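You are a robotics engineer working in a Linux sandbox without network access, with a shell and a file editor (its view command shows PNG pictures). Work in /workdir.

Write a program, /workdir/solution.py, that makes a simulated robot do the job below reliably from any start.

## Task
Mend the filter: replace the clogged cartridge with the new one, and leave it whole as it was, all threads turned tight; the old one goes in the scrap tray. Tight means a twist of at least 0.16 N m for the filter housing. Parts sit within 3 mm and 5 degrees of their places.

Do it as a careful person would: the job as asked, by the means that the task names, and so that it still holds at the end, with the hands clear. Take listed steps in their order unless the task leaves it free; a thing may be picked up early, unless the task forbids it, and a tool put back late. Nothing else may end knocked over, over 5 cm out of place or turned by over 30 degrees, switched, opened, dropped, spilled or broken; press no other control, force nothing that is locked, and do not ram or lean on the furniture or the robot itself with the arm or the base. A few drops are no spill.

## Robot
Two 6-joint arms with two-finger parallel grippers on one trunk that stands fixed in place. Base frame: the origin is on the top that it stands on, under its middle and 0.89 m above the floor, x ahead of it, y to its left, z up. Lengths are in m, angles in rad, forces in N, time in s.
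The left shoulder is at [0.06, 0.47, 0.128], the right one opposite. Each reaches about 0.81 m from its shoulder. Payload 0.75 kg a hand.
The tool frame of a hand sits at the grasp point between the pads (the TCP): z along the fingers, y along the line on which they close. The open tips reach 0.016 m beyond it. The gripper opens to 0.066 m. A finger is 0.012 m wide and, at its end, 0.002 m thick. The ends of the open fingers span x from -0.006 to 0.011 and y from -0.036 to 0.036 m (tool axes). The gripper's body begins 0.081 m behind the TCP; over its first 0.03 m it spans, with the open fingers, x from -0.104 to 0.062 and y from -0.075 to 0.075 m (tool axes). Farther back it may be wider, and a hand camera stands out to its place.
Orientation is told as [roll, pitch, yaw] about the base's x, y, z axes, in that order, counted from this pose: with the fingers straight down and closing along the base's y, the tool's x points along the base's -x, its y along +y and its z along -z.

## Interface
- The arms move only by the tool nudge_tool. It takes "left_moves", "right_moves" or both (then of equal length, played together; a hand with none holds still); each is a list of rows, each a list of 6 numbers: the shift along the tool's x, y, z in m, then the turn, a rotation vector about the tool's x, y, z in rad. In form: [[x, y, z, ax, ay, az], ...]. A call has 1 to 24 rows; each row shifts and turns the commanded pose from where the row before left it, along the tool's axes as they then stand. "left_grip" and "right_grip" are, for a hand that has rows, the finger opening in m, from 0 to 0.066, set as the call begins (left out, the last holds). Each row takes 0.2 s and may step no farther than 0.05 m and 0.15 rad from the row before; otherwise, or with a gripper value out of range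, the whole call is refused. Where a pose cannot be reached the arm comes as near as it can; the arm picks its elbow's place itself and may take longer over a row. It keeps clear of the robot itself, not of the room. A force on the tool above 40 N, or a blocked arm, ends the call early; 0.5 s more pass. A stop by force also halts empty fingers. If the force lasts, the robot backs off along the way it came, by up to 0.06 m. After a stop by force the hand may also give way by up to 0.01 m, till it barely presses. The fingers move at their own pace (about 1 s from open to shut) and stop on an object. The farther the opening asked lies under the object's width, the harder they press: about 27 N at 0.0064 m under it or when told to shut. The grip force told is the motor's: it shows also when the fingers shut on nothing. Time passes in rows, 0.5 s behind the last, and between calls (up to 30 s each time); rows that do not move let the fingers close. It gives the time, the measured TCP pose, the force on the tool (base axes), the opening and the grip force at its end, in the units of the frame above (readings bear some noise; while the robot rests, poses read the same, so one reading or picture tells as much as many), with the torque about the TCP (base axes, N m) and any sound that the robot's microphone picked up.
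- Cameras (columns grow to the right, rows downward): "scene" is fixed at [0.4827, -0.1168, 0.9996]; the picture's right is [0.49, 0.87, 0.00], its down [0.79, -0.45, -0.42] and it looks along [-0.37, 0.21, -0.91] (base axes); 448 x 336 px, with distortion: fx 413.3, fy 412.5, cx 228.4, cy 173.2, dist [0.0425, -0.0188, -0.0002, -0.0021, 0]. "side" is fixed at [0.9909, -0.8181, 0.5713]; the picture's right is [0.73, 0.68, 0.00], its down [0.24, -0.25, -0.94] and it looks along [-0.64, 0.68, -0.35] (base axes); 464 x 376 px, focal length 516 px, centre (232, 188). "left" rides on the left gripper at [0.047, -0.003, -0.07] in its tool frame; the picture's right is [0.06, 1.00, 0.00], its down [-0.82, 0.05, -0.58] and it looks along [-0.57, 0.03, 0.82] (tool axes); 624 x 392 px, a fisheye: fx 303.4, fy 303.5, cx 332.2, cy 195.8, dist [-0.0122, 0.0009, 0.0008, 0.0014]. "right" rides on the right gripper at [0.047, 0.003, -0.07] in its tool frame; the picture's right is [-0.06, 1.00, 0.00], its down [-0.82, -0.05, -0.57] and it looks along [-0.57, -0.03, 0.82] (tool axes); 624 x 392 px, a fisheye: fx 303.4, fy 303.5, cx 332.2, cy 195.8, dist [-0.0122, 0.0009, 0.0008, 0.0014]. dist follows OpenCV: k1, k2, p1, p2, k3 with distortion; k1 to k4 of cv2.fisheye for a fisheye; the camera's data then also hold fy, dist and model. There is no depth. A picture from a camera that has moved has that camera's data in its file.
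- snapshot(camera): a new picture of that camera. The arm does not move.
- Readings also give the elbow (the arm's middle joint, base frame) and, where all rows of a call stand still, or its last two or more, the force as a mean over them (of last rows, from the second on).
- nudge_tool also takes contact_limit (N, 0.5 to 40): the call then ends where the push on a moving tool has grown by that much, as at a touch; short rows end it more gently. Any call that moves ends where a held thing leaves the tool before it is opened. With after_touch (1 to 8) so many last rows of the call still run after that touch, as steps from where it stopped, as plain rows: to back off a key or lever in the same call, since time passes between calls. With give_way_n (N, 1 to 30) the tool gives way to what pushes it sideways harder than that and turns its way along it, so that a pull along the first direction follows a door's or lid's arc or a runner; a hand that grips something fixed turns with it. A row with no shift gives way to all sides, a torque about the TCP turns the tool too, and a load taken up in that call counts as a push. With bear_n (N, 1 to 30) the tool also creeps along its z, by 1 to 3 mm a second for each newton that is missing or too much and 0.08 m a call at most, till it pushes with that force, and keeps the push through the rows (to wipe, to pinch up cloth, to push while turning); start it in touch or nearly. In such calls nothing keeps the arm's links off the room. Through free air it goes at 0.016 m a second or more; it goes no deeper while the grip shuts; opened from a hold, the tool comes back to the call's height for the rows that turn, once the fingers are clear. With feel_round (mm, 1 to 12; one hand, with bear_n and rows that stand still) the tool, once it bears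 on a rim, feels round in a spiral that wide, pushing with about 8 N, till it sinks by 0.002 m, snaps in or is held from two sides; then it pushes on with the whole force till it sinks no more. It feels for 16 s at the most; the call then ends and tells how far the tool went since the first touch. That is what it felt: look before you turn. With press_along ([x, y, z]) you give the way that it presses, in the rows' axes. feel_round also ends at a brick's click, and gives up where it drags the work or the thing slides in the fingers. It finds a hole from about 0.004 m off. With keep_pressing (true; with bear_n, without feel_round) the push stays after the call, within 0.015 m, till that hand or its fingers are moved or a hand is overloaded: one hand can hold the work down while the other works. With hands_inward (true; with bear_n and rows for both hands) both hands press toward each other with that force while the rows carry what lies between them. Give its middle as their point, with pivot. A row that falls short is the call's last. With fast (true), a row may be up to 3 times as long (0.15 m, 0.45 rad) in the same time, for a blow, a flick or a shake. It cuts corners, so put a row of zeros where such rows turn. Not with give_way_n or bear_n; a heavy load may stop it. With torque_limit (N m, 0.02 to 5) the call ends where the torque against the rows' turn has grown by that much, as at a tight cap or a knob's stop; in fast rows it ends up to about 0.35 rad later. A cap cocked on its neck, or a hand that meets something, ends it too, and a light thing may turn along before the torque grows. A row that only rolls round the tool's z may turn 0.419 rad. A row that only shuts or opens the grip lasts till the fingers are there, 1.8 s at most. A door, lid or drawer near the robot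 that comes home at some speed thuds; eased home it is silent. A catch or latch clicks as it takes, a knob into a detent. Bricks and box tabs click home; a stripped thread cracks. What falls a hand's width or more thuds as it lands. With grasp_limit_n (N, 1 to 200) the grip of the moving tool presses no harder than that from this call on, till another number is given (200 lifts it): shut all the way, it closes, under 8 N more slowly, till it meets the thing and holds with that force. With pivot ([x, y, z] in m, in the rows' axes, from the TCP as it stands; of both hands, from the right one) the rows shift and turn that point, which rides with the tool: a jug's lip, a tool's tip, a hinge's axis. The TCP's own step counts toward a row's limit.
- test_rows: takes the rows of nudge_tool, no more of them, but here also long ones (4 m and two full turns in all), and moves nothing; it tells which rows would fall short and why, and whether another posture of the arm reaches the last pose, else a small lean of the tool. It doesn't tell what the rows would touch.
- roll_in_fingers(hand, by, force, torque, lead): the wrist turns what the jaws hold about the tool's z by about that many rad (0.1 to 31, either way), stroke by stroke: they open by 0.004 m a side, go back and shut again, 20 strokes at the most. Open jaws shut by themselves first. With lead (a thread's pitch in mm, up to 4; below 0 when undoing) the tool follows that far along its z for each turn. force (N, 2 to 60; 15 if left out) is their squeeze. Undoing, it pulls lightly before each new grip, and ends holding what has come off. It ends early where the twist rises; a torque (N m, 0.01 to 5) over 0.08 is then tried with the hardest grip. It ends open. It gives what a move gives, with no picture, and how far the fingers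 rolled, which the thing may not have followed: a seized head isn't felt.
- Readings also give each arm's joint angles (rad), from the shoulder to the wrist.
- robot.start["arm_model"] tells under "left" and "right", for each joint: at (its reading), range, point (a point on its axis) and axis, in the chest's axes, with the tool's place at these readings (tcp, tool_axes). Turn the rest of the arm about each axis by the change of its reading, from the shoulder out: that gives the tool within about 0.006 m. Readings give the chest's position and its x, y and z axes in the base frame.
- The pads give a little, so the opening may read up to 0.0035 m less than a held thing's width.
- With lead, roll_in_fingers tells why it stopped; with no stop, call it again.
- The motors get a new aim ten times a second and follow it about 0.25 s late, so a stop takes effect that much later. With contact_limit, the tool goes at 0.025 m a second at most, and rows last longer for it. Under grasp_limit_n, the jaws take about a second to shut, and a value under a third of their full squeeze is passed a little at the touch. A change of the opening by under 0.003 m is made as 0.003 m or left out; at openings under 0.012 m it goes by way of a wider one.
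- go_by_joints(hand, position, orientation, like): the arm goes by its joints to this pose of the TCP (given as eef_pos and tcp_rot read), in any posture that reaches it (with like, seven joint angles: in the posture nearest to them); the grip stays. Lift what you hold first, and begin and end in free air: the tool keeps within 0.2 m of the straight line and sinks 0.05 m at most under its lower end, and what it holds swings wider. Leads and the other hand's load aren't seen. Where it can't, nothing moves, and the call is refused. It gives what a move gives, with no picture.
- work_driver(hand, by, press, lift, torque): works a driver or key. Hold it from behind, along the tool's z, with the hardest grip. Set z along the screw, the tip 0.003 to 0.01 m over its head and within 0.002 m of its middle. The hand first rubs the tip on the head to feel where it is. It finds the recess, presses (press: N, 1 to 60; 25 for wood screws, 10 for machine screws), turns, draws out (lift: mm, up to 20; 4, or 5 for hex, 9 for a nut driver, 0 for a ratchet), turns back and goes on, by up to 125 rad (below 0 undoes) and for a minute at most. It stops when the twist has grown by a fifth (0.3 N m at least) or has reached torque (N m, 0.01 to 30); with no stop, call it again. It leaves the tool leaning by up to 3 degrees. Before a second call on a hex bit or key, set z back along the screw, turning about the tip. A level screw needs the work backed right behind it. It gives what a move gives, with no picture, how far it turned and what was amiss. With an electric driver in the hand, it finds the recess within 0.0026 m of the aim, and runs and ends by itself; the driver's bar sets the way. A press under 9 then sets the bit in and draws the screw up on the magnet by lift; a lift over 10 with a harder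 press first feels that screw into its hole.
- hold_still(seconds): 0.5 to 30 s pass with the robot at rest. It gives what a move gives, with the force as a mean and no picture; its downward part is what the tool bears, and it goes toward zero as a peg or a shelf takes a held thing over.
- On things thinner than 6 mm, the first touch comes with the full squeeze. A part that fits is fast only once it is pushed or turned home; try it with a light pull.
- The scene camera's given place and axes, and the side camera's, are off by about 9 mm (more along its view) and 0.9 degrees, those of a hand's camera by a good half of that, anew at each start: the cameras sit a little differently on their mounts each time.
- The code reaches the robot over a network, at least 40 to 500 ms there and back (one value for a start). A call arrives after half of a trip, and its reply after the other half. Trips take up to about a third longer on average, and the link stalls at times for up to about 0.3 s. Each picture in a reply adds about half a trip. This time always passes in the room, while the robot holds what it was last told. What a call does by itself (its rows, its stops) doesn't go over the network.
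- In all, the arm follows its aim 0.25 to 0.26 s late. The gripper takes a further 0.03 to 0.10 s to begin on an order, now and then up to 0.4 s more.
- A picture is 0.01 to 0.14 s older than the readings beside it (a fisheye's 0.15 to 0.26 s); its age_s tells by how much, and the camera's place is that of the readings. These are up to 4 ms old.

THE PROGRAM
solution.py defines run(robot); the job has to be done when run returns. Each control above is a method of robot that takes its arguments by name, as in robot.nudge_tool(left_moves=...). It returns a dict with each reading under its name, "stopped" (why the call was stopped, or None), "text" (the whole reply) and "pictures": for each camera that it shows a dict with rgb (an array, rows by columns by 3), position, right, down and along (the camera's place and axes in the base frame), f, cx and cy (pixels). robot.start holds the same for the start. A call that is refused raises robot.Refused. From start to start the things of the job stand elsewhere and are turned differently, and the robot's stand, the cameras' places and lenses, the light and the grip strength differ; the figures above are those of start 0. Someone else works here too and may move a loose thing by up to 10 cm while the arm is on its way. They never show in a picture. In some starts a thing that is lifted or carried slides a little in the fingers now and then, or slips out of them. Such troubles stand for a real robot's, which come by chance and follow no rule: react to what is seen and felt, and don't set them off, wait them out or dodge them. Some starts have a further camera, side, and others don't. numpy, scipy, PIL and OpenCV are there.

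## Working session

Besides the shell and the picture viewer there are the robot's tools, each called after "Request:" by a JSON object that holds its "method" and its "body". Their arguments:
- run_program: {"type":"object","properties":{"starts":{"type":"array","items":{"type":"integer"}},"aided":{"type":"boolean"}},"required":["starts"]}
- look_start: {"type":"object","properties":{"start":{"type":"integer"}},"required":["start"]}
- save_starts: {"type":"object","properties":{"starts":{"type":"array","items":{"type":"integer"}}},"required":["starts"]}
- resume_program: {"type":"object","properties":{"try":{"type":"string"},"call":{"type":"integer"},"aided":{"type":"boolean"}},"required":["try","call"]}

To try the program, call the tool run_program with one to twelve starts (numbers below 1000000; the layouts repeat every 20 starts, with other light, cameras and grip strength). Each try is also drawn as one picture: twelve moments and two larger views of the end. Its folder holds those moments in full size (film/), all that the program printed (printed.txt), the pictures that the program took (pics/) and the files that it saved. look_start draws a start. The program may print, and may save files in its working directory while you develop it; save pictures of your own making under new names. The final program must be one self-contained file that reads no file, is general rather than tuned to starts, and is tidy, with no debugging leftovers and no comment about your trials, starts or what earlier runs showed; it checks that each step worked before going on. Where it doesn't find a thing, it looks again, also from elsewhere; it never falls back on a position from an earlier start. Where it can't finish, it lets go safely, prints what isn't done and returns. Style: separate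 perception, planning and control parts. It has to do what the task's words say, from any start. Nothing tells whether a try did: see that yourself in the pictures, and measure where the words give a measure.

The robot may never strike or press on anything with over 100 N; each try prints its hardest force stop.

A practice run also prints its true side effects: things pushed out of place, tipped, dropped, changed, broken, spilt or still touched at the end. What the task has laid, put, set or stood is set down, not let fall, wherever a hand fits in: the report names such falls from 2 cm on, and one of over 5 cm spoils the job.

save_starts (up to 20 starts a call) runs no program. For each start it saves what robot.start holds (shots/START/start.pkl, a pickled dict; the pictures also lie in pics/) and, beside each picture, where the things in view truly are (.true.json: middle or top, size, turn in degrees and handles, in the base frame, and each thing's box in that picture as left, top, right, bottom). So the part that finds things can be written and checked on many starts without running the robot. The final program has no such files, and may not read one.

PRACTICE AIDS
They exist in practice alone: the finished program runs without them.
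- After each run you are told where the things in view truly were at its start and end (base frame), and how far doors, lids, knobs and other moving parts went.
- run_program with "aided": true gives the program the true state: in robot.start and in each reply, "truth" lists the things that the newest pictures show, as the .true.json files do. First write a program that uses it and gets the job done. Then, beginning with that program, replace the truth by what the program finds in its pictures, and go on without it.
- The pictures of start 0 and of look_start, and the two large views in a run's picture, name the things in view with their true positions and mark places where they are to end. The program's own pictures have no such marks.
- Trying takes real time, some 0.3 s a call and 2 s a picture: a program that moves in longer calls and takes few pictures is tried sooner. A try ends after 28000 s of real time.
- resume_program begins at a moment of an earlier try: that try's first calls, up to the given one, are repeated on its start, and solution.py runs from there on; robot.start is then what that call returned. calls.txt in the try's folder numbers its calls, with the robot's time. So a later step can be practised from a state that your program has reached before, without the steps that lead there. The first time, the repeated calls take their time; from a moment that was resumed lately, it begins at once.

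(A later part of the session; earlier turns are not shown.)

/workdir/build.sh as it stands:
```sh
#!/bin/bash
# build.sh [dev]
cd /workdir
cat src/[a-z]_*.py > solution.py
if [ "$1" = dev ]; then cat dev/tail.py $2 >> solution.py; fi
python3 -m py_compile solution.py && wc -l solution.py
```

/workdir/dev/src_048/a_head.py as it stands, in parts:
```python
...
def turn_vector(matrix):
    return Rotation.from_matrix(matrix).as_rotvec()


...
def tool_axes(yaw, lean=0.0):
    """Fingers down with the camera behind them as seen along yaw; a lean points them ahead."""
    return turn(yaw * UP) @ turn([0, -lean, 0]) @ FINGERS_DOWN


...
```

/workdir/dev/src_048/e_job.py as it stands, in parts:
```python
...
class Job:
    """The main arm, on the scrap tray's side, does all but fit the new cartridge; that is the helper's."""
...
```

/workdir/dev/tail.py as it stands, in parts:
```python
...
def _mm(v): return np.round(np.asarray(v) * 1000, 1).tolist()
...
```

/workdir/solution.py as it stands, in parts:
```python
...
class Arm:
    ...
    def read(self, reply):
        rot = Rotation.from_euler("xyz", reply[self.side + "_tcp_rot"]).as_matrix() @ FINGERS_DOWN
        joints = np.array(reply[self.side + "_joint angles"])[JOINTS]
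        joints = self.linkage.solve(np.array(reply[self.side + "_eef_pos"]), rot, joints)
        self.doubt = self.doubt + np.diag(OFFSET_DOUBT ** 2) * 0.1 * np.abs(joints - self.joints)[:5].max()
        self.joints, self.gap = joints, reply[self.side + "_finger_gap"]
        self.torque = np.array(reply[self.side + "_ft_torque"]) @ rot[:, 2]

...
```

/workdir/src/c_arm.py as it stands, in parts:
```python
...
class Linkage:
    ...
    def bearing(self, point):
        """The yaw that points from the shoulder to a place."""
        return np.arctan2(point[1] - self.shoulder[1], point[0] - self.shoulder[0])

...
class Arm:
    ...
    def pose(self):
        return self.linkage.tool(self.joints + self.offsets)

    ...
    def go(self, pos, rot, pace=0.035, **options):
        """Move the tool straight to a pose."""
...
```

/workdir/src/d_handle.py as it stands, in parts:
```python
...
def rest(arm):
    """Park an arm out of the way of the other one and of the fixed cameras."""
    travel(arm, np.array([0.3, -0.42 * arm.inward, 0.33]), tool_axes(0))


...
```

```bash
cd /workdir && cut -c1-190 runs/049_start1/trace.txt | sed -n 20,190p | grep -v offs
```

```text
#19 t322 l attempt/free_hands/go n4   p [300.7, 418.7, 332.5] gap 65.8 Fz -0.3 Tz 0.00  
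#20 t323 r attempt/free_hands/grip n1 0.066  p [132.3, -263.9, 250.4] gap 66.0 Fz 2.2 Tz 0.12  
#21 t324 r attempt/free_hands/go n4   p [132.2, -264.0, 250.3] gap 66.0 Fz 3.1 Tz 0.12  
#22 t326 l rest/travel/go n5   p [300.7, 420.8, 329.6] gap 65.8 Fz 5.7 Tz 0.05  
#23 t329 r rest/travel/go n15   p [300.7, -417.6, 323.6] gap 66.0 Fz -7.0 Tz 0.09  
   pic10 lying new cartridge sup 0.51 flipped 0.43 top [116.9, -138.0, 7.8] axis [-0.98 -0.13  0.15] ([0.15, -0.123, 0.021], 90, 'err', [18.3, -8.3, -21.1])
   pic11 lying new cartridge sup 0.61 flipped 0.61 top [178.9, -128.4, 29.2] axis [ 0.98  0.19 -0.02] ([0.15, -0.123, 0.021], 90, 'err', [-22.6, -15.6, 9.3])
#27 t374 l overviews/travel/go n45   p [240.2, 259.5, 326.4] gap 65.8 Fz -5.2 Tz -0.06  
#30 t384 l rest/travel/go n44   p [300.6, 420.1, 330.2] gap 65.8 Fz -4.5 Tz 0.12  
   pic12 lying new cartridge sup 0.45 flipped 0.40 top [96.2, -158.6, 9.7] axis [-0.97 -0.23 -0.02] ([0.15, -0.123, 0.021], 90, 'err', [-2.6, -23.7, -10.1])
#32 t411 r overviews/travel/go n45   p [240.8, -259.6, 331.8] gap 66.0 Fz -6.5 Tz 0.06  
#35 t421 r rest/travel/go n44   p [300.1, -419.5, 327.5] gap 66.0 Fz -3.5 Tz -0.11  
   pic13 lying new cartridge sup 0.61 flipped 0.54 top [199.0, -106.7, 13.9] axis [ 0.99  0.09 -0.09] ([0.15, -0.123, 0.021], 90, 'err', [-3.1, 11.4, -2.4])
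#36 t440 r find_lying/feel_down/go n8   p [298.5, -420.4, 251.0] gap 66.0 Fz 4.3 Tz 0.09  
#38 t448 r find_lying/feel_down/go n34   p [134.0, -171.1, 253.2] gap 66.0 Fz -4.5 Tz 0.12  
#39 t450 r find_lying/feel_down/go n5   p [134.6, -169.9, 231.7] gap 66.0 Fz 2.4 Tz 0.05  
#40 t451 r find_lying/feel_down/go n6  {'contact_limit': 16} p [133.9, -171.3, 225.9] gap 66.0 Fz 3.5 Tz -0.02  
   pic14 lying new cartridge sup 0.66 flipped 0.48 top [200.0, -126.8, 19.1] axis [ 1.    0.05 -0.01] ([0.15, -0.123, 0.021], 90, 'err', [-2.4, -6.5, -1.6])
#42 t465 r find_lying/feel_down/go n6   p [134.5, -171.1, 249.9] gap 66.0 Fz -4.6 Tz -0.13  
#43 t467 r find_lying/feel_down/go n7   p [148.4, -149.1, 250.7] gap 66.0 Fz -4.4 Tz -0.10  
#44 t469 r find_lying/feel_down/go n5   p [147.5, -147.6, 230.5] gap 66.0 Fz 3.7 Tz -0.11  
#45 t474 r find_lying/feel_down/go n20  {'contact_limit': 16} p [145.7, -151.1, 145.1] gap 66.0 Fz -3.4 Tz 0.06 STOP stopped in row 15 (right hand): the force on the tool changed by as much 
   pic15 lying new cartridge sup 0.63 flipped 0.34 top [201.0, -126.2, 19.2] axis [ 1.    0.05 -0.01] ([0.15, -0.123, 0.021], 90, 'err', [-1.4, -5.7, -1.1])
#47 t492 r take_lying/feel_down/go n9   p [148.1, -151.4, 251.3] gap 66.0 Fz -5.4 Tz 0.04  
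#49 t499 r take_lying/feel_down/go n32   p [197.6, -127.1, 251.0] gap 66.0 Fz -2.9 Tz -0.11  
#50 t501 r take_lying/feel_down/go n5   p [194.7, -126.4, 229.1] gap 66.0 Fz 3.2 Tz 0.13  
#51 t504 r take_lying/feel_down/go n35  {'contact_limit': 16} p [192.7, -128.1, 197.6] gap 66.0 Fz -2.9 Tz -0.06 STOP stopped in row 11 (right hand): the force on the tool changed by as much
#52 t506 r take_lying/feel_down/go n7   p [191.7, -128.5, 247.2] gap 66.0 Fz -6.3 Tz -0.09  
#53 t509 r take_lying/feel_down/go n12   p [189.7, -126.1, 248.5] gap 66.0 Fz 3.9 Tz -0.10  
#54 t511 r take_lying/feel_down/go n5   p [192.5, -126.4, 230.0] gap 66.0 Fz 3.1 Tz 0.09  
#55 t514 r take_lying/feel_down/go n36  {'contact_limit': 16} p [190.6, -128.2, 196.3] gap 66.0 Fz -3.0 Tz 0.01 STOP stopped in row 12 (right hand): the force on the tool changed by as much 
#56 t516 r take_lying/feel_down/go n7   p [190.5, -128.1, 249.8] gap 66.0 Fz -5.5 Tz -0.02  
#57 t519 r take_lying/feel_down/go n12   p [191.6, -127.3, 251.0] gap 66.0 Fz 3.6 Tz -0.06  
#58 t521 r take_lying/feel_down/go n5   p [191.4, -126.7, 229.9] gap 66.0 Fz 4.2 Tz -0.10  
#59 t524 r take_lying/feel_down/go n36  {'contact_limit': 16} p [190.4, -128.5, 204.0] gap 66.0 Fz -3.6 Tz 0.15 STOP stopped in row 11 (right hand): the force on the tool changed by as much 
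#60 t526 r take_lying/feel_down/go n6   p [191.9, -128.9, 251.4] gap 66.0 Fz -6.0 Tz 0.08  
#61 t530 r take_lying/feel_down/go n20   p [199.2, -124.9, 248.2] gap 66.0 Fz 1.4 Tz 0.14  
#62 t532 r take_lying/feel_down/go n5   p [195.5, -125.0, 229.9] gap 66.0 Fz 3.9 Tz 0.03  
#63 t534 r take_lying/feel_down/go n36  {'contact_limit': 16} p [193.9, -126.8, 213.8] gap 66.0 Fz -4.5 Tz -0.12 STOP stopped in row 9 (right hand): the force on the tool changed by as much 
#64 t536 r take_lying/feel_down/go n6   p [192.7, -128.3, 248.8] gap 66.0 Fz -1.5 Tz 0.12  
#65 t540 r take_lying/feel_down/go n15   p [190.1, -128.6, 249.3] gap 66.0 Fz 3.6 Tz 0.11  
#66 t541 r take_lying/feel_down/go n5   p [193.4, -127.9, 232.3] gap 66.0 Fz 3.7 Tz 0.04  
#67 t545 r take_lying/feel_down/go n36  {'contact_limit': 16} p [192.7, -128.9, 183.2] gap 66.0 Fz -2.8 Tz -0.12 STOP stopped in row 14 (right hand): the force on the tool changed by as much
#68 t547 r take_lying/feel_down/go n7   p [192.8, -128.3, 252.5] gap 66.0 Fz -4.3 Tz -0.11  
#69 t552 r take_lying/feel_down/go n21   p [101.7, -130.2, 250.0] gap 66.0 Fz -4.6 Tz -0.09  
#70 t554 r take_lying/feel_down/go n5   p [104.3, -131.5, 229.0] gap 66.0 Fz 2.6 Tz -0.11  
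#72 t564 r take_lying/feel_down/go n35  {'contact_limit': 16} p [103.6, -130.3, 36.4] gap 65.8 Fz 0.3 Tz -0.03 STOP stopped in row 8 (right hand): the force on the tool changed by as much as
#73 t567 r take_lying/feel_down/go n14   p [101.1, -131.4, 249.6] gap 66.0 Fz -5.4 Tz 0.07  
#74 t570 r take_lying/feel_down/go n11   p [105.0, -129.2, 249.8] gap 66.0 Fz -3.9 Tz 0.06  
#75 t572 r take_lying/feel_down/go n5   p [101.2, -129.2, 230.3] gap 66.0 Fz 3.9 Tz -0.09  
#77 t581 r take_lying/feel_down/go n35  {'contact_limit': 16} p [102.8, -130.2, 48.3] gap 65.5 Fz 1.8 Tz 0.12 STOP stopped in row 6 (right hand): the force on the tool changed by as much as 
#78 t584 r take_lying/feel_down/go n13   p [101.9, -130.1, 249.2] gap 66.0 Fz -5.8 Tz 0.11  
#79 t588 r take_lying/feel_down/go n16   p [103.4, -134.5, 250.0] gap 66.0 Fz 3.9 Tz -0.12  
#80 t590 r take_lying/feel_down/go n5   p [102.9, -131.4, 229.0] gap 66.0 Fz 3.7 Tz -0.06  
#82 t601 r take_lying/feel_down/go n35  {'contact_limit': 16} p [101.9, -130.7, 26.5] gap 66.0 Fz 9.4 Tz -0.13  
#83 t602 r take_lying/take/grip n1 0  p [100.2, -136.8, 20.3] gap 0.0 Fz 1.4 Tz 0.07  
!!!!! TROUBLE the fingers have missed the new cartridge
#84 t603 l attempt/free_hands/grip n1 0.066  p [302.0, 421.4, 331.1] gap 65.8 Fz -0.3 Tz -0.06  
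#85 t604 l attempt/free_hands/go n4   p [302.0, 421.4, 331.1] gap 65.8 Fz -0.5 Tz 0.02  
#86 t606 r let_go/release/grip n1 0.066  p [98.6, -127.5, 26.5] gap 65.1 Fz 3.8 Tz 0.02  
#87 t608 r let_go/release/go n8   p [97.6, -125.5, 67.2] gap 66.0 Fz -6.5 Tz 0.08  
#88 t609 r attempt/free_hands/grip n1 0.066  p [97.6, -125.3, 67.5] gap 66.0 Fz -5.1 Tz 0.02  
#89 t612 r attempt/free_hands/go n12   p [96.8, -127.0, 250.0] gap 66.0 Fz -4.8 Tz 0.07  
#90 t614 l rest/travel/go n5   p [298.6, 420.7, 332.1] gap 65.8 Fz 5.5 Tz -0.04  
#91 t618 r rest/travel/go n20   p [303.3, -421.0, 325.6] gap 66.0 Fz -6.7 Tz 0.06  
   pic16 lying new cartridge sup 0.50 flipped 0.38 top [132.3, -144.4, 8.4] axis [-0.82  0.55  0.14] ([0.158, -0.162, 0.021], 90, 'err', [17.4, -11.5, -19.8])
   pic17 lying new cartridge sup 0.64 flipped 0.54 top [224.3, -178.6, 6.0] axis [ 0.74 -0.66  0.08] ([0.158, -0.162, 0.021], 90, 'err', [27.2, 18.3, -19.4])
#95 t664 l overviews/travel/go n45   p [239.0, 260.2, 328.3] gap 65.8 Fz -5.4 Tz -0.01  
#98 t674 l rest/travel/go n45   p [300.6, 420.9, 330.8] gap 65.8 Fz -6.0 Tz 0.07  
   pic18 lying new cartridge sup 0.32 flipped 0.31 top [152.9, 61.5, 30.7] axis [0.37 0.93 0.06] ([0.158, -0.162, 0.021], 90, 'err', [-24.8, 174.9, 6.6])
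#100 t701 r overviews/travel/go n45   p [240.4, -260.2, 331.3] gap 66.0 Fz -5.5 Tz 0.06  
#103 t711 r rest/travel/go n44   p [301.6, -418.8, 328.1] gap 66.0 Fz -3.5 Tz -0.12  
   pic19 lying new cartridge sup 0.74 flipped 0.54 top [193.5, -183.5, 15.9] axis [ 0.78 -0.62 -0.06] ([0.158, -0.162, 0.021], 90, 'err', [-5.5, 11.2, -2.1])
#104 t727 r find_lying/feel_down/go n8   p [300.5, -419.6, 249.3] gap 66.0 Fz 4.4 Tz 0.02  
#105 t732 r find_lying/feel_down/go n19   p [130.7, -177.8, 254.3] gap 66.0 Fz -4.7 Tz 0.07  
#106 t734 r find_lying/feel_down/go n6   p [130.8, -177.3, 231.1] gap 66.0 Fz 4.4 Tz 0.12  
#107 t735 r find_lying/feel_down/go n5  {'contact_limit': 16} p [131.4, -177.0, 224.9] gap 66.0 Fz 3.6 Tz -0.04  
   pic20 lying new cartridge sup 0.70 flipped 0.48 top [193.9, -202.6, 18.5] axis [ 0.77 -0.63 -0.01] ([0.158, -0.162, 0.021], 90, 'err', [-4.7, -7.4, -1.8])
#109 t750 r find_lying/feel_down/go n6   p [132.3, -177.6, 250.9] gap 66.0 Fz -4.8 Tz -0.08  
#110 t751 r find_lying/feel_down/go n5   p [142.0, -184.0, 250.2] gap 66.0 Fz 4.8 Tz -0.05  
#111 t753 r find_lying/feel_down/go n5   p [140.1, -183.5, 229.8] gap 66.0 Fz 4.5 Tz -0.11  
#112 t758 r find_lying/feel_down/go n20  {'contact_limit': 16} p [141.0, -183.7, 124.6] gap 66.0 Fz 2.6 Tz 0.06  
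   pic21 lying new cartridge sup 0.69 flipped 0.43 top [197.2, -201.6, 18.7] axis [ 0.77 -0.64 -0.01] ([0.158, -0.162, 0.021], 90, 'err', [-1.3, -6.2, -1.6])
#114 t773 r take_lying/feel_down/go n10   p [141.8, -184.9, 249.7] gap 66.0 Fz -4.8 Tz -0.13  
#116 t781 r take_lying/feel_down/go n32   p [193.3, -198.2, 249.1] gap 66.0 Fz 3.0 Tz -0.11  
#117 t782 r take_lying/feel_down/go n5   p [192.3, -197.2, 229.6] gap 66.0 Fz 3.3 Tz 0.11  
#119 t793 r take_lying/feel_down/go n36  {'contact_limit': 16} p [188.7, -191.6, 29.6] gap 66.0 Fz 2.7 Tz 0.08 STOP stopped in row 11 (right hand): the force on the tool changed by as much a
#120 t795 r take_lying/take/grip n1 0  p [188.6, -191.8, 29.6] gap 40.5 Fz 1.0 Tz 0.05  
#121 t800 r stand_up/take_lying/go n21   p [191.4, -198.3, 247.8] foot [120.8, -139.7, 235.7] Fz -6.9 Tz -0.11  
#123 t808 r stand_up/take_lying/go n35   p [191.8, -197.6, 250.3] foot [156.9, -268.2, 201.7] Fz 2.2 Tz 0.08  
#124 t813 r pick_up_fallen/stand_up/go n23   p [92.5, -265.2, 250.1] foot [14.3, -265.0, 200.6] Fz 2.6 Tz -0.10  
#125 t818 r stand_up/carry/go n23   p [81.3, -265.0, 174.0] foot [92.3, -266.0, 82.1] Fz 1.1 Tz -0.10  
#126 t820 r set_down/carry/go n5   p [81.1, -263.9, 174.4] foot [91.6, -263.9, 82.4] Fz -2.1 Tz -0.15  
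#127 t822 r set_down/carry/go n6   p [81.6, -264.1, 135.8] foot [92.3, -264.1, 43.9] Fz 2.6 Tz -0.12  
   pic22 fit new cartridge r0.008 sup 0.11 top [85.0, -268.4, 148.2] d [-7.2, -4.3, -0.9] ax [ 3.3 -2.8] T [0.083, -0.256, 0.095] tilt 1 yaw -142.0 err [-1.0, -9.8, 0.9]
   in fingers sup 0.26 top [86.0, -264.4, 147.8] ax [-29.5  -0.1]
#129 t824 r set_down/carry/go n7   p [80.5, -262.4, 108.2] foot [91.2, -262.4, 16.3] Fz 3.1 Tz -0.14  
#130 t827 r set_down/lower/go n10   p [82.4, -260.7, 97.5] foot [95.0, -259.3, 5.8] Fz 17.1 Tz -0.02  
#131 t828 r release/open_fingers/grip n1 0.043800000000000006  p [81.9, -262.7, 92.0] gap 43.7 Fz 3.9 Tz -0.14  
#132 t830 r release/open_fingers/grip n1 0.066  p [82.2, -263.3, 91.2] gap 65.8 Fz 2.4 Tz 0.05  
   pic23 fit new cartridge r0.02 sup 0.42 top [88.0, -263.1, 114.9] d [-4.9, -2.2, 4.2] ax [ 1.3 -2.4] T [0.083, -0.253, 0.057] tilt 0 yaw -142.0 err [3.7, -7.9, 5.5]
#134 t833 r set_down/release/go n8   p [81.3, -262.2, 131.5] gap 65.8 Fz -5.5 Tz 0.08  
   pic24 fit new cartridge r0.02 sup 0.78 top [83.5, -260.4, 109.4] d [-11.5, -1.1, 0.4] ax [-2.3 -2.9] T [0.083, -0.253, 0.057] tilt 0 yaw -142.0 err [2.6, -4.7, -0.0]
#136 t838 r reach_for/straddle/go n21   p [59.6, -265.7, 147.4] gap 65.8 Fz -3.0 Tz 0.12  
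   pic25 fit new cartridge r0.025 sup 0.90 top [71.8, -258.6, 111.4] d [-4.2, 7.2, 2.4] ax [2.4 0.1] T [0.083, -0.253, 0.057] tilt 0 yaw -142.0 err [-13.4, -5.7, 2.0]
#138 t840 r straddle/centre/go n7   p [82.1, -259.5, 108.3] gap 65.8 Fz 4.3 Tz 0.12  
#139 t841 r straddle/centre/trim n4   p [81.5, -258.2, 107.3] gap 65.8 Fz 1.6 Tz 0.07  
   pic26 fit new cartridge r0.015 sup 0.91 top [83.2, -257.3, 108.1] d [1.3, 0.8, -0.9] ax [-0.6 -0.1] T [0.083, -0.253, 0.057] tilt 0 yaw -142.0 err [0.7, -4.2, -1.4]
#141 t843 r straddle/centre/trim n4   p [81.7, -257.3, 107.0] gap 65.8 Fz 1.6 Tz 0.10  
   pic27 fit new cartridge r0.015 sup 0.89 top [83.0, -256.7, 108.4] d [0.5, 0.2, -0.6] ax [-0.5 -0.1] T [0.083, -0.253, 0.057] tilt 0 yaw -142.0 err [0.4, -3.6, -1.1]
#143 t845 r release/go n8   p [81.6, -257.1, 147.4] gap 65.8 Fz -5.0 Tz 0.08  
#144 t848 r rest/travel/go n9   p [80.9, -257.3, 249.6] gap 65.8 Fz -4.9 Tz -0.04  
#145 t852 r rest/travel/go n17   p [300.5, -420.4, 329.7] gap 65.8 Fz -6.9 Tz 0.11  
```

View /workdir/runs/049_start1/film.png

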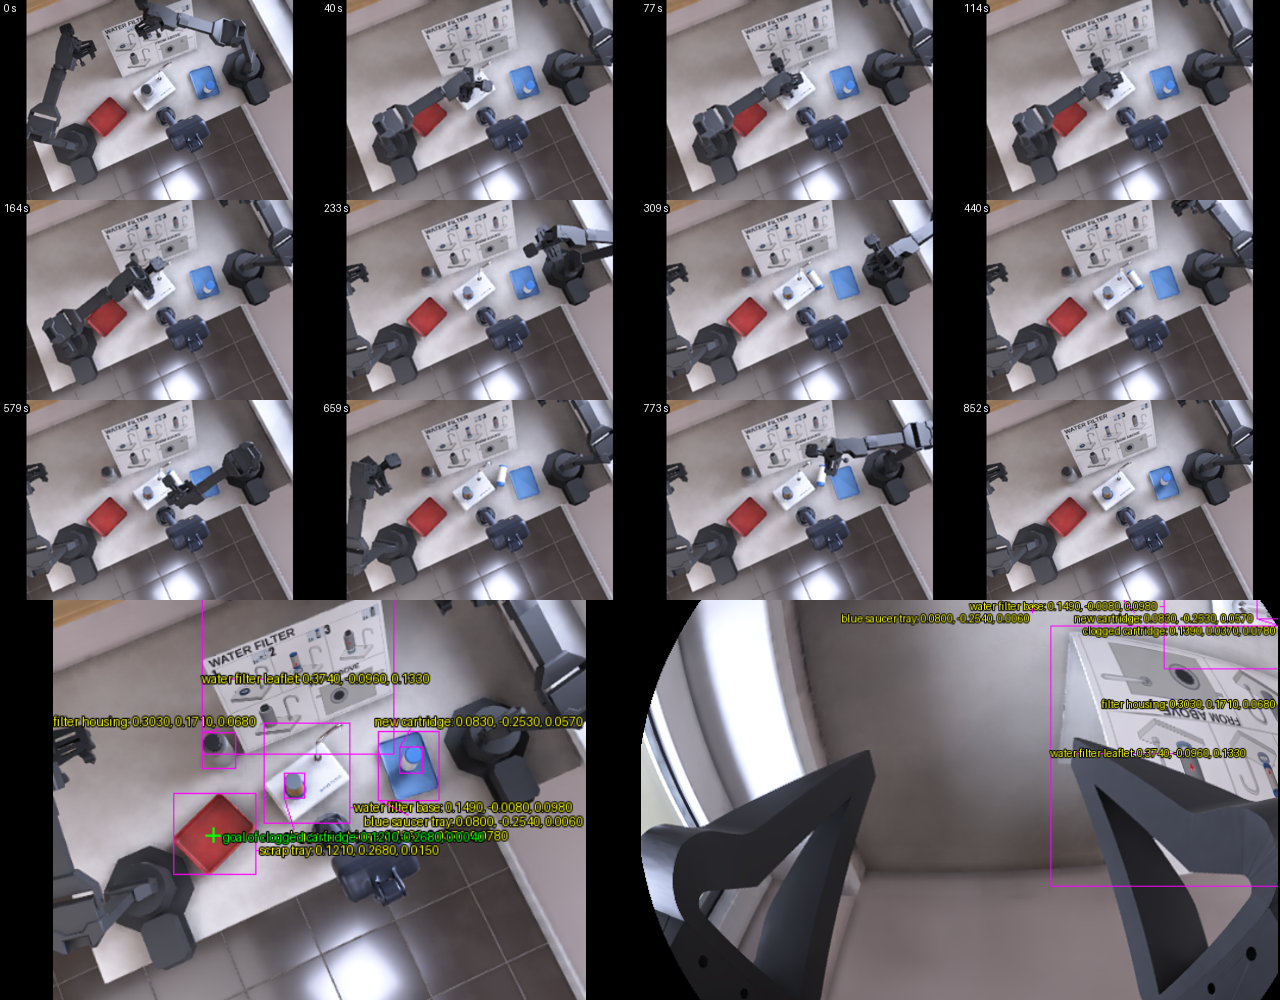

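Request:
{"method": "resume_program", "body": {"try": "048_start3", "call": 232, "aided": true}}

```text
start 3: the program ran to its end; ended at 1755 s after 272 calls; force stops 0; side effects: none; picture: runs/050_start3/film.png
truly, at the start (base frame, m): water filter base middle [0.266, -0.043, 0.098], turned -78.0 degrees; new cartridge middle [0.08, -0.284, 0.057], turned -119.0 degrees; filter housing middle [0.257, 0.002, 0.093], turned -78.0 degrees; scrap top [0.081, 0.223, 0.004], turned -70.0 degrees; water filter leaflet middle [0.494, -0.124, 0.133], turned -94.0 degrees; blue saucer tray middle [0.113, -0.303, 0.006], turned -119.0 degrees; scrap tray middle [0.081, 0.223, 0.015], turned -70.0 degrees
truly, at the end (base frame, m): water filter base middle [0.266, -0.043, 0.098], turned -78.0 degrees; new cartridge middle [0.127, -0.33, 0.025], turned -118.0 degrees; filter housing middle [0.253, 0.178, 0.068], turned 71.0 degrees; clogged cartridge middle [0.257, 0.002, 0.078], turned -78.0 degrees; scrap top [0.081, 0.223, 0.004], turned -70.0 degrees; blue saucer tray middle [0.121, -0.308, 0.006], turned -120.0 degrees; water filter leaflet middle [0.494, -0.124, 0.133], turned -94.0 degrees; scrap tray middle [0.081, 0.223, 0.015], turned -70.0 degrees; yoghurt maker base middle [0.595, 0.33, 0.653], turned -90.0 degrees
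start 3
trouble at call 17 the new cartridge can't be found
trouble at call 79 the new cartridge lies where the hand can't get at it
trouble at call 141 the new cartridge lies where the hand can't get at it
trouble at call 203 the new cartridge lies where the hand can't get at it
trouble at call 265 the new cartridge lies where the hand can't get at it
result the new cartridge lies where the hand can't get at it
calls 272 pics 35 t 1754.4
```

```bash
cd /workdir && grep -n "take_lying.*contact_limit\|lying new" runs/050_start3/trace.txt | cut -c1-230 | head -16; grep -n "" runs/050_start3/calls.txt | sed -n '280,286p' | cut -c1-400; uptime
```

```text
25:   pic10 lying new cartridge sup 0.51 flipped 0.45 top [74.2, -307.3, 21.7] axis [-0.89  0.45  0.06] ([0.127, -0.33, 0.025], 90, 'err', [-6.0, -0.9, -6.3])
26:   pic11 lying new cartridge sup 0.63 flipped 0.51 top [215.8, -337.3, 14.0] axis [ 0.85 -0.53  0.05] ([0.127, -0.33, 0.025], 90, 'err', [44.3, 20.4, -13.6])
29:   pic12 lying new cartridge sup 0.28 flipped 0.27 top [272.2, 11.0, 19.9] axis [ 0.27 -0.96  0.02] ([0.127, -0.33, 0.025], 90, 'err', [130.7, 391.5, -6.0])
32:   pic13 lying new cartridge sup 0.70 flipped 0.63 top [153.1, -370.3, 37.1] axis [ 0.9  -0.43  0.03] ([0.127, -0.33, 0.025], 90, 'err', [-21.3, -17.8, 10.5])
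37:   pic14 lying new cartridge sup 0.71 flipped 0.51 top [157.5, -377.0, 18.5] axis [ 0.89 -0.46 -0.03] ([0.127, -0.33, 0.025], 90, 'err', [-16.0, -22.6, -4.7])
42:   pic15 lying new cartridge sup 0.69 flipped 0.42 top [164.1, -371.8, 19.4] axis [ 0.88 -0.47 -0.05] ([0.127, -0.33, 0.025], 90, 'err', [-9.1, -16.9, -3.1])
46:#50 t747 r take_lying/feel_down/go n36  {'contact_limit': 16} p [157.5, -365.2, 103.3] gap 65.9 Fz 9.0 Tz 0.12 STOP out of reach ["right joints allow a turn about the tool's z of: [2.269, 0.0]"]
50:#54 t761 r take_lying/feel_down/go n35  {'contact_limit': 16} p [157.6, -366.2, 102.0] gap 65.8 Fz 3.6 Tz 0.06 STOP out of reach ["right joints allow a turn about the tool's z of: [1.745, -4.363]"]
54:#58 t775 r take_lying/feel_down/go n36  {'contact_limit': 16} p [155.8, -365.9, 105.1] gap 65.8 Fz 3.4 Tz -0.06 STOP out of reach ["right joints allow a turn about the tool's z of: [0.0, -1.92]"]
58:#62 t791 r take_lying/feel_down/go n35  {'contact_limit': 16} p [160.1, -366.7, 92.0] gap 65.9 Fz 12.7 Tz 0.20 STOP out of reach ["right joints allow a turn about the tool's z of: [1.92, 0.0]"]
62:#66 t805 r take_lying/feel_down/go n35  {'contact_limit': 16} p [159.3, -369.4, 114.3] gap 65.8 Fz 11.9 Tz 0.25 STOP out of reach ["right joints allow a turn about the tool's z of: [2.618, -0.175]"]
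66:#70 t822 r take_lying/feel_down/go n35  {'contact_limit': 16} p [78.6, -323.2, 84.5] gap 65.8 Fz 3.4 Tz -0.04 STOP out of reach ["right joints allow a turn about the tool's z of: [0.0, 0.0]"]
70:#75 t839 r take_lying/feel_down/go n35  {'contact_limit': 16} p [79.8, -323.5, 36.3] gap 65.3 Fz 2.8 Tz 0.11 STOP stopped in row 8 (right hand): the force on the tool changed by as much as was asked; the commanded pose now l 
74:#79 t854 r take_lying/feel_down/go n35  {'contact_limit': 16} p [77.2, -327.2, 102.4] gap 65.8 Fz 3.8 Tz -0.09 STOP out of reach ["right joints allow a turn about the tool's z of: [0.0, 0.0]"]
82:   pic16 lying new cartridge sup 0.51 flipped 0.45 top [74.1, -305.4, 26.4] axis [-0.87  0.48  0.08] ([0.127, -0.33, 0.025], 90, 'err', [-7.0, -0.5, -2.7])
83:   pic17 lying new cartridge sup 0.63 flipped 0.50 top [214.6, -337.7, 14.7] axis [ 0.85 -0.52  0.05] ([0.127, -0.33, 0.025], 90, 'err', [42.9, 19.8, -12.9])
280:280 739.0 s nudge_tool
281:281 740.6 s nudge_tool
282:282 747.1 s nudge_tool
283:283 750.0 s nudge_tool
284:284 753.0 s nudge_tool
285:285 754.6 s nudge_tool
286:286 761.1 s nudge_tool
 04:14:14 up 18:40,  0 users,  load average: 0.00, 0.10, 0.15
```

```bash
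cd /workdir && cat > dev/exp_roll.py <<'EOF'

# ---- practice only: wind the wrist up against its limit and on
def _run0(robot):
    job = Job(robot)
    arm = job.arms[1]
    rest(arm)
    pos = np.array([0.3, -0.36, 0.27]); b = arm.linkage.bearing(pos)
    for yaw, lean in ((2.0, 0), (3.1, 0), (3.7, 0.3), (2.6, 0), (0, 0)):
        rot = tool_axes(b + yaw, lean)
        arm.go(pos, rot)
        p, r = arm.pose()
        print(yaw, "q6 %.2f" % arm.joints[5], _mm(p - pos), np.round(turn_vector(rot @ r.T), 3))
EOF
./build.sh dev dev/exp_roll.py
```

```text
1535 solution.py
```

Request:
{"method": "run_program", "body": {"starts": [0], "aided": true}}

```text
start 0: the program ran to its end; ended at 63 s after 12 calls; force stops 0; side effects: none; picture: runs/051_start0/film.png
truly, at the start (base frame, m): water filter base middle [0.204, 0.009, 0.098], turned 99.0 degrees; new cartridge middle [0.124, 0.279, 0.057], turned 98.0 degrees; filter housing middle [0.212, -0.037, 0.093], turned 99.0 degrees; scrap top [0.075, -0.234, 0.004], turned 81.0 degrees; scrap tray middle [0.075, -0.234, 0.015], turned 81.0 degrees; blue saucer tray middle [0.086, 0.273, 0.006], turned 98.0 degrees
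truly, at the end (base frame, m): water filter base middle [0.204, 0.009, 0.098], turned 99.0 degrees; new cartridge middle [0.124, 0.279, 0.057], turned 98.0 degrees; filter housing middle [0.212, -0.037, 0.093], turned 99.0 degrees; scrap top [0.075, -0.234, 0.004], turned 81.0 degrees; scrap tray middle [0.075, -0.234, 0.015], turned 81.0 degrees; blue saucer tray middle [0.086, 0.273, 0.006], turned 98.0 degrees
2.0 q6 -2.00 [2.2, 0.4, -2.2] [ 0.005 -0.002  0.004]
3.1 q6 -3.00 [-2.5, -0.3, 1.4] [-0.004  0.001  0.099]
3.7 q6 2.66 [-0.8, 1.8, 1.7] [ 0.001  0.007 -0.001]
2.6 q6 -2.61 [0.6, -1.0, -0.3] [ 0.     0.001 -0.005]
0 q6 -0.00 [0.2, -0.4, -0.8] [ 0.    -0.001 -0.001]
calls 12 pics 0 t 63.2
```

```bash
cd /workdir && ./build.sh && awk 'length>120' solution.py; python3 -c "import solution; print('ok')"; grep -n "truth\|open(\|pickle\|print(" solution.py; python3 - <<'EOF'
import ast,re
src=open('/workdir/solution.py').read()
t=ast.parse(src)
names=set()
for n in ast.walk(t):
    if isinstance(n,(ast.FunctionDef,ast.ClassDef)): names.add(n.name)
for n in t.body:
    if isinstance(n,ast.Assign):
        for x in ast.walk(n.targets[0]):
            if isinstance(x,ast.Name): names.add(x.id)
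print("unused:",[n for n in names if len(re.findall(r'\b'+n+r'\b',src))<2])
EOF
diff dev/solution_043.py solution.py; cp solution.py dev/solution_052.py; rm -rf dev/src_052; cp -r src dev/src_052
```

```text
1435 solution.py
ok
1433:            print(f"Stopped: {trouble}. Not done: {'; '.join(name for _, name in steps[done:])}.")
1435:    print("The filter has its new cartridge and is tight; the old one is in the scrap tray.")
unused: ['run']
485c485
< WRIST_LIMIT = 2.13
---
> WRIST_LIMIT, ROLL_LIMIT = 2.13, 3.0
558a559,568
> def unwound(path):
>     """The rest of a path of the joints after its start, within the last joint's range. If that joint would
>     wind up but can get there the other way round, it turns so first."""
>     start, roll = path[0], path[-1, 5]
>     if abs(roll) < 2 * np.pi - ROLL_LIMIT:
>         return [np.r_[joints[:5], np.clip(joints[5], -ROLL_LIMIT, ROLL_LIMIT)] for joints in path[1:]]
>     roll -= 2 * np.pi * np.sign(roll)
>     return [*np.linspace(start, np.r_[start[:5], roll], 48)[1:], *(np.r_[joints[:5], roll] for joints in path[1:])]
> 
> 
657c667
<         return self.follow([joints - self.offsets for joints in path[1:]], **options)
---
>         return self.follow(unwound(np.array(path) - self.offsets), **options)
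780a791
> END_GRIP = 0.008
809c820,828
<     return (ahead > 0) & (ahead < 0.34) & (outward > 0.08 - 0.6 * ahead) & (outward < 0.38)
---
>     return (ahead > 0.05) & (ahead < 0.34) & (outward > 0.08 - 0.6 * ahead) & (outward < 0.38)
> 
> 
> def rolling_range(arm):
>     """The places of the counter from which an arm can fetch a part that has rolled away."""
>     places = grid([0.23, 0.0, 0.0], 0.6, 0.008)
>     span = level_distance(places, arm.linkage.shoulder)
>     return places[(np.abs(places[..., 0] - 0.23) < 0.26) & (span > 0.1) & (span < 0.62)
>                   & (level_distance(places, np.zeros(3)) > 0.075)]
994c1013,1016
<     return not arm.go(pos, rot, 0.01, free=False, contact_limit=GENTLE)
---
>     stopped = arm.go(pos, rot, 0.01, free=False, contact_limit=GENTLE)
>     if stopped and arm.pose()[0][2] > SPOUT_HEIGHT + 0.02:  # so high up, it is the joints' friction that is felt
>         stopped = arm.go(pos, rot, 0.01, free=False, contact_limit=1.5 * GENTLE)
>     return not stopped
1011,1015c1033,1046
< def take_lying(arm, part, lying, lean):
<     """Grip a lying part by its top end and lift it; tell whether the hand had room for that at a lean."""
<     bearing = arm.linkage.bearing(lying.top)
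<     rot = tool_axes(bearing + np.clip(yaw_from(bearing, lying.axis), -2.8, 2.8), lean)
<     grasp = lying.below(0.008) - 0.004 * rot[:, 2]
---
> def grips_on(part, lying):
>     """Ways to grip a lying part, best first: how far under its top, and the fingers' lean toward that and aside."""
>     leans = (-0.45, 0.0, 0.45) if lying.axis[2] < 0.4 else (0.0, 0.45, -0.45)
>     grips = [(END_GRIP, lean, 0.0) for lean in leans] + [(END_GRIP, leans[0], aside) for aside in (-0.35, 0.35)]
>     if part.shape is not HOUSING:
>         grips += [(part.shape.length - END_GRIP, 0.45, aside) for aside in (0.0, -0.35, 0.35)]
>     return grips
> 
> 
> def take_lying(arm, part, lying, depth, lean, aside):
>     """Grip a lying part in one of these ways and lift it; tell whether the hand had room for that."""
>     yaw = yaw_from(0.0, lying.axis)
>     rot = turn(aside * heading(yaw)) @ tool_axes(yaw, lean)
>     grasp = lying.below(depth) - 0.004 * rot[:, 2]
1021c1052
<     arm.go(at_height(grasp, TRAVEL_HEIGHT), tool_axes(bearing, max(lean, 0)))
---
>     arm.go(at_height(grasp, TRAVEL_HEIGHT), tool_axes(arm.linkage.bearing(grasp), max(lean, 0)))
1026,1030c1057,1060
<     """Stand a lying part on a place. The fingers have to lean toward the part's foot for that; where there
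<     is no room for it, the part is only laid on the place, to be sought again."""
<     leans = (-0.45, 0.0, 0.45) if lying.axis[2] < 0.4 else (0.0, 0.45, -0.45)
<     lean = next((lean for lean in leans if take_lying(arm, part, lying, lean)), None)
<     if lean is None:
---
>     """Stand a lying part on a place. The fingers have to hold its top and lean toward its foot for that; where
>     there is no room for it, the part is only laid on the place, to be sought again."""
>     grip = next((grip for grip in grips_on(part, lying) if take_lying(arm, part, lying, *grip)), None)
>     if grip is None:
1032c1062,1063
<     if arm.held.axis[2] > -0.25:
---
>     depth, lean, _ = grip
>     if depth > END_GRIP or arm.held.axis[2] > -0.25:
1064c1095
< ATTEMPTS = 8
---
> ATTEMPTS = 10
1077c1108
<         last = None
---
>         last = fallen = None
1080,1081c1111,1113
<                 if isinstance(last, Lost) and last.part.shape in LYING:
<                     self.pick_up_fallen(last.part)
---
>                 if fallen:
>                     self.pick_up_fallen(fallen)
>                 fallen = None
1084a1117,1118
>                 if isinstance(trouble, Lost) and trouble.part.shape in LYING:
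>                     fallen = trouble.part
1161c1195
<         """The pose of a part that lies somewhere in an arm's work area, or None."""
---
>         """The pose of a part that lies somewhere within an arm's reach, or None."""
1163,1165c1197,1198
<         places = COUNTER[::2, ::2]
<         for view in self.overviews():
<             guess = search_lying(view, part.shape, places[in_work_area(arm, places)])
---
>         guesses = [search_lying(view, part.shape, rolling_range(arm)) for view in self.overviews()]
>         for guess in sorted(guesses, key=lambda guess: -guess.support):
1169d1201
<             rest(arm)
1177c1209
<                   & (COUNTER[..., 0] > 0.05) & in_work_area(self.main, COUNTER))
---
>                   & in_work_area(self.main, COUNTER))
```

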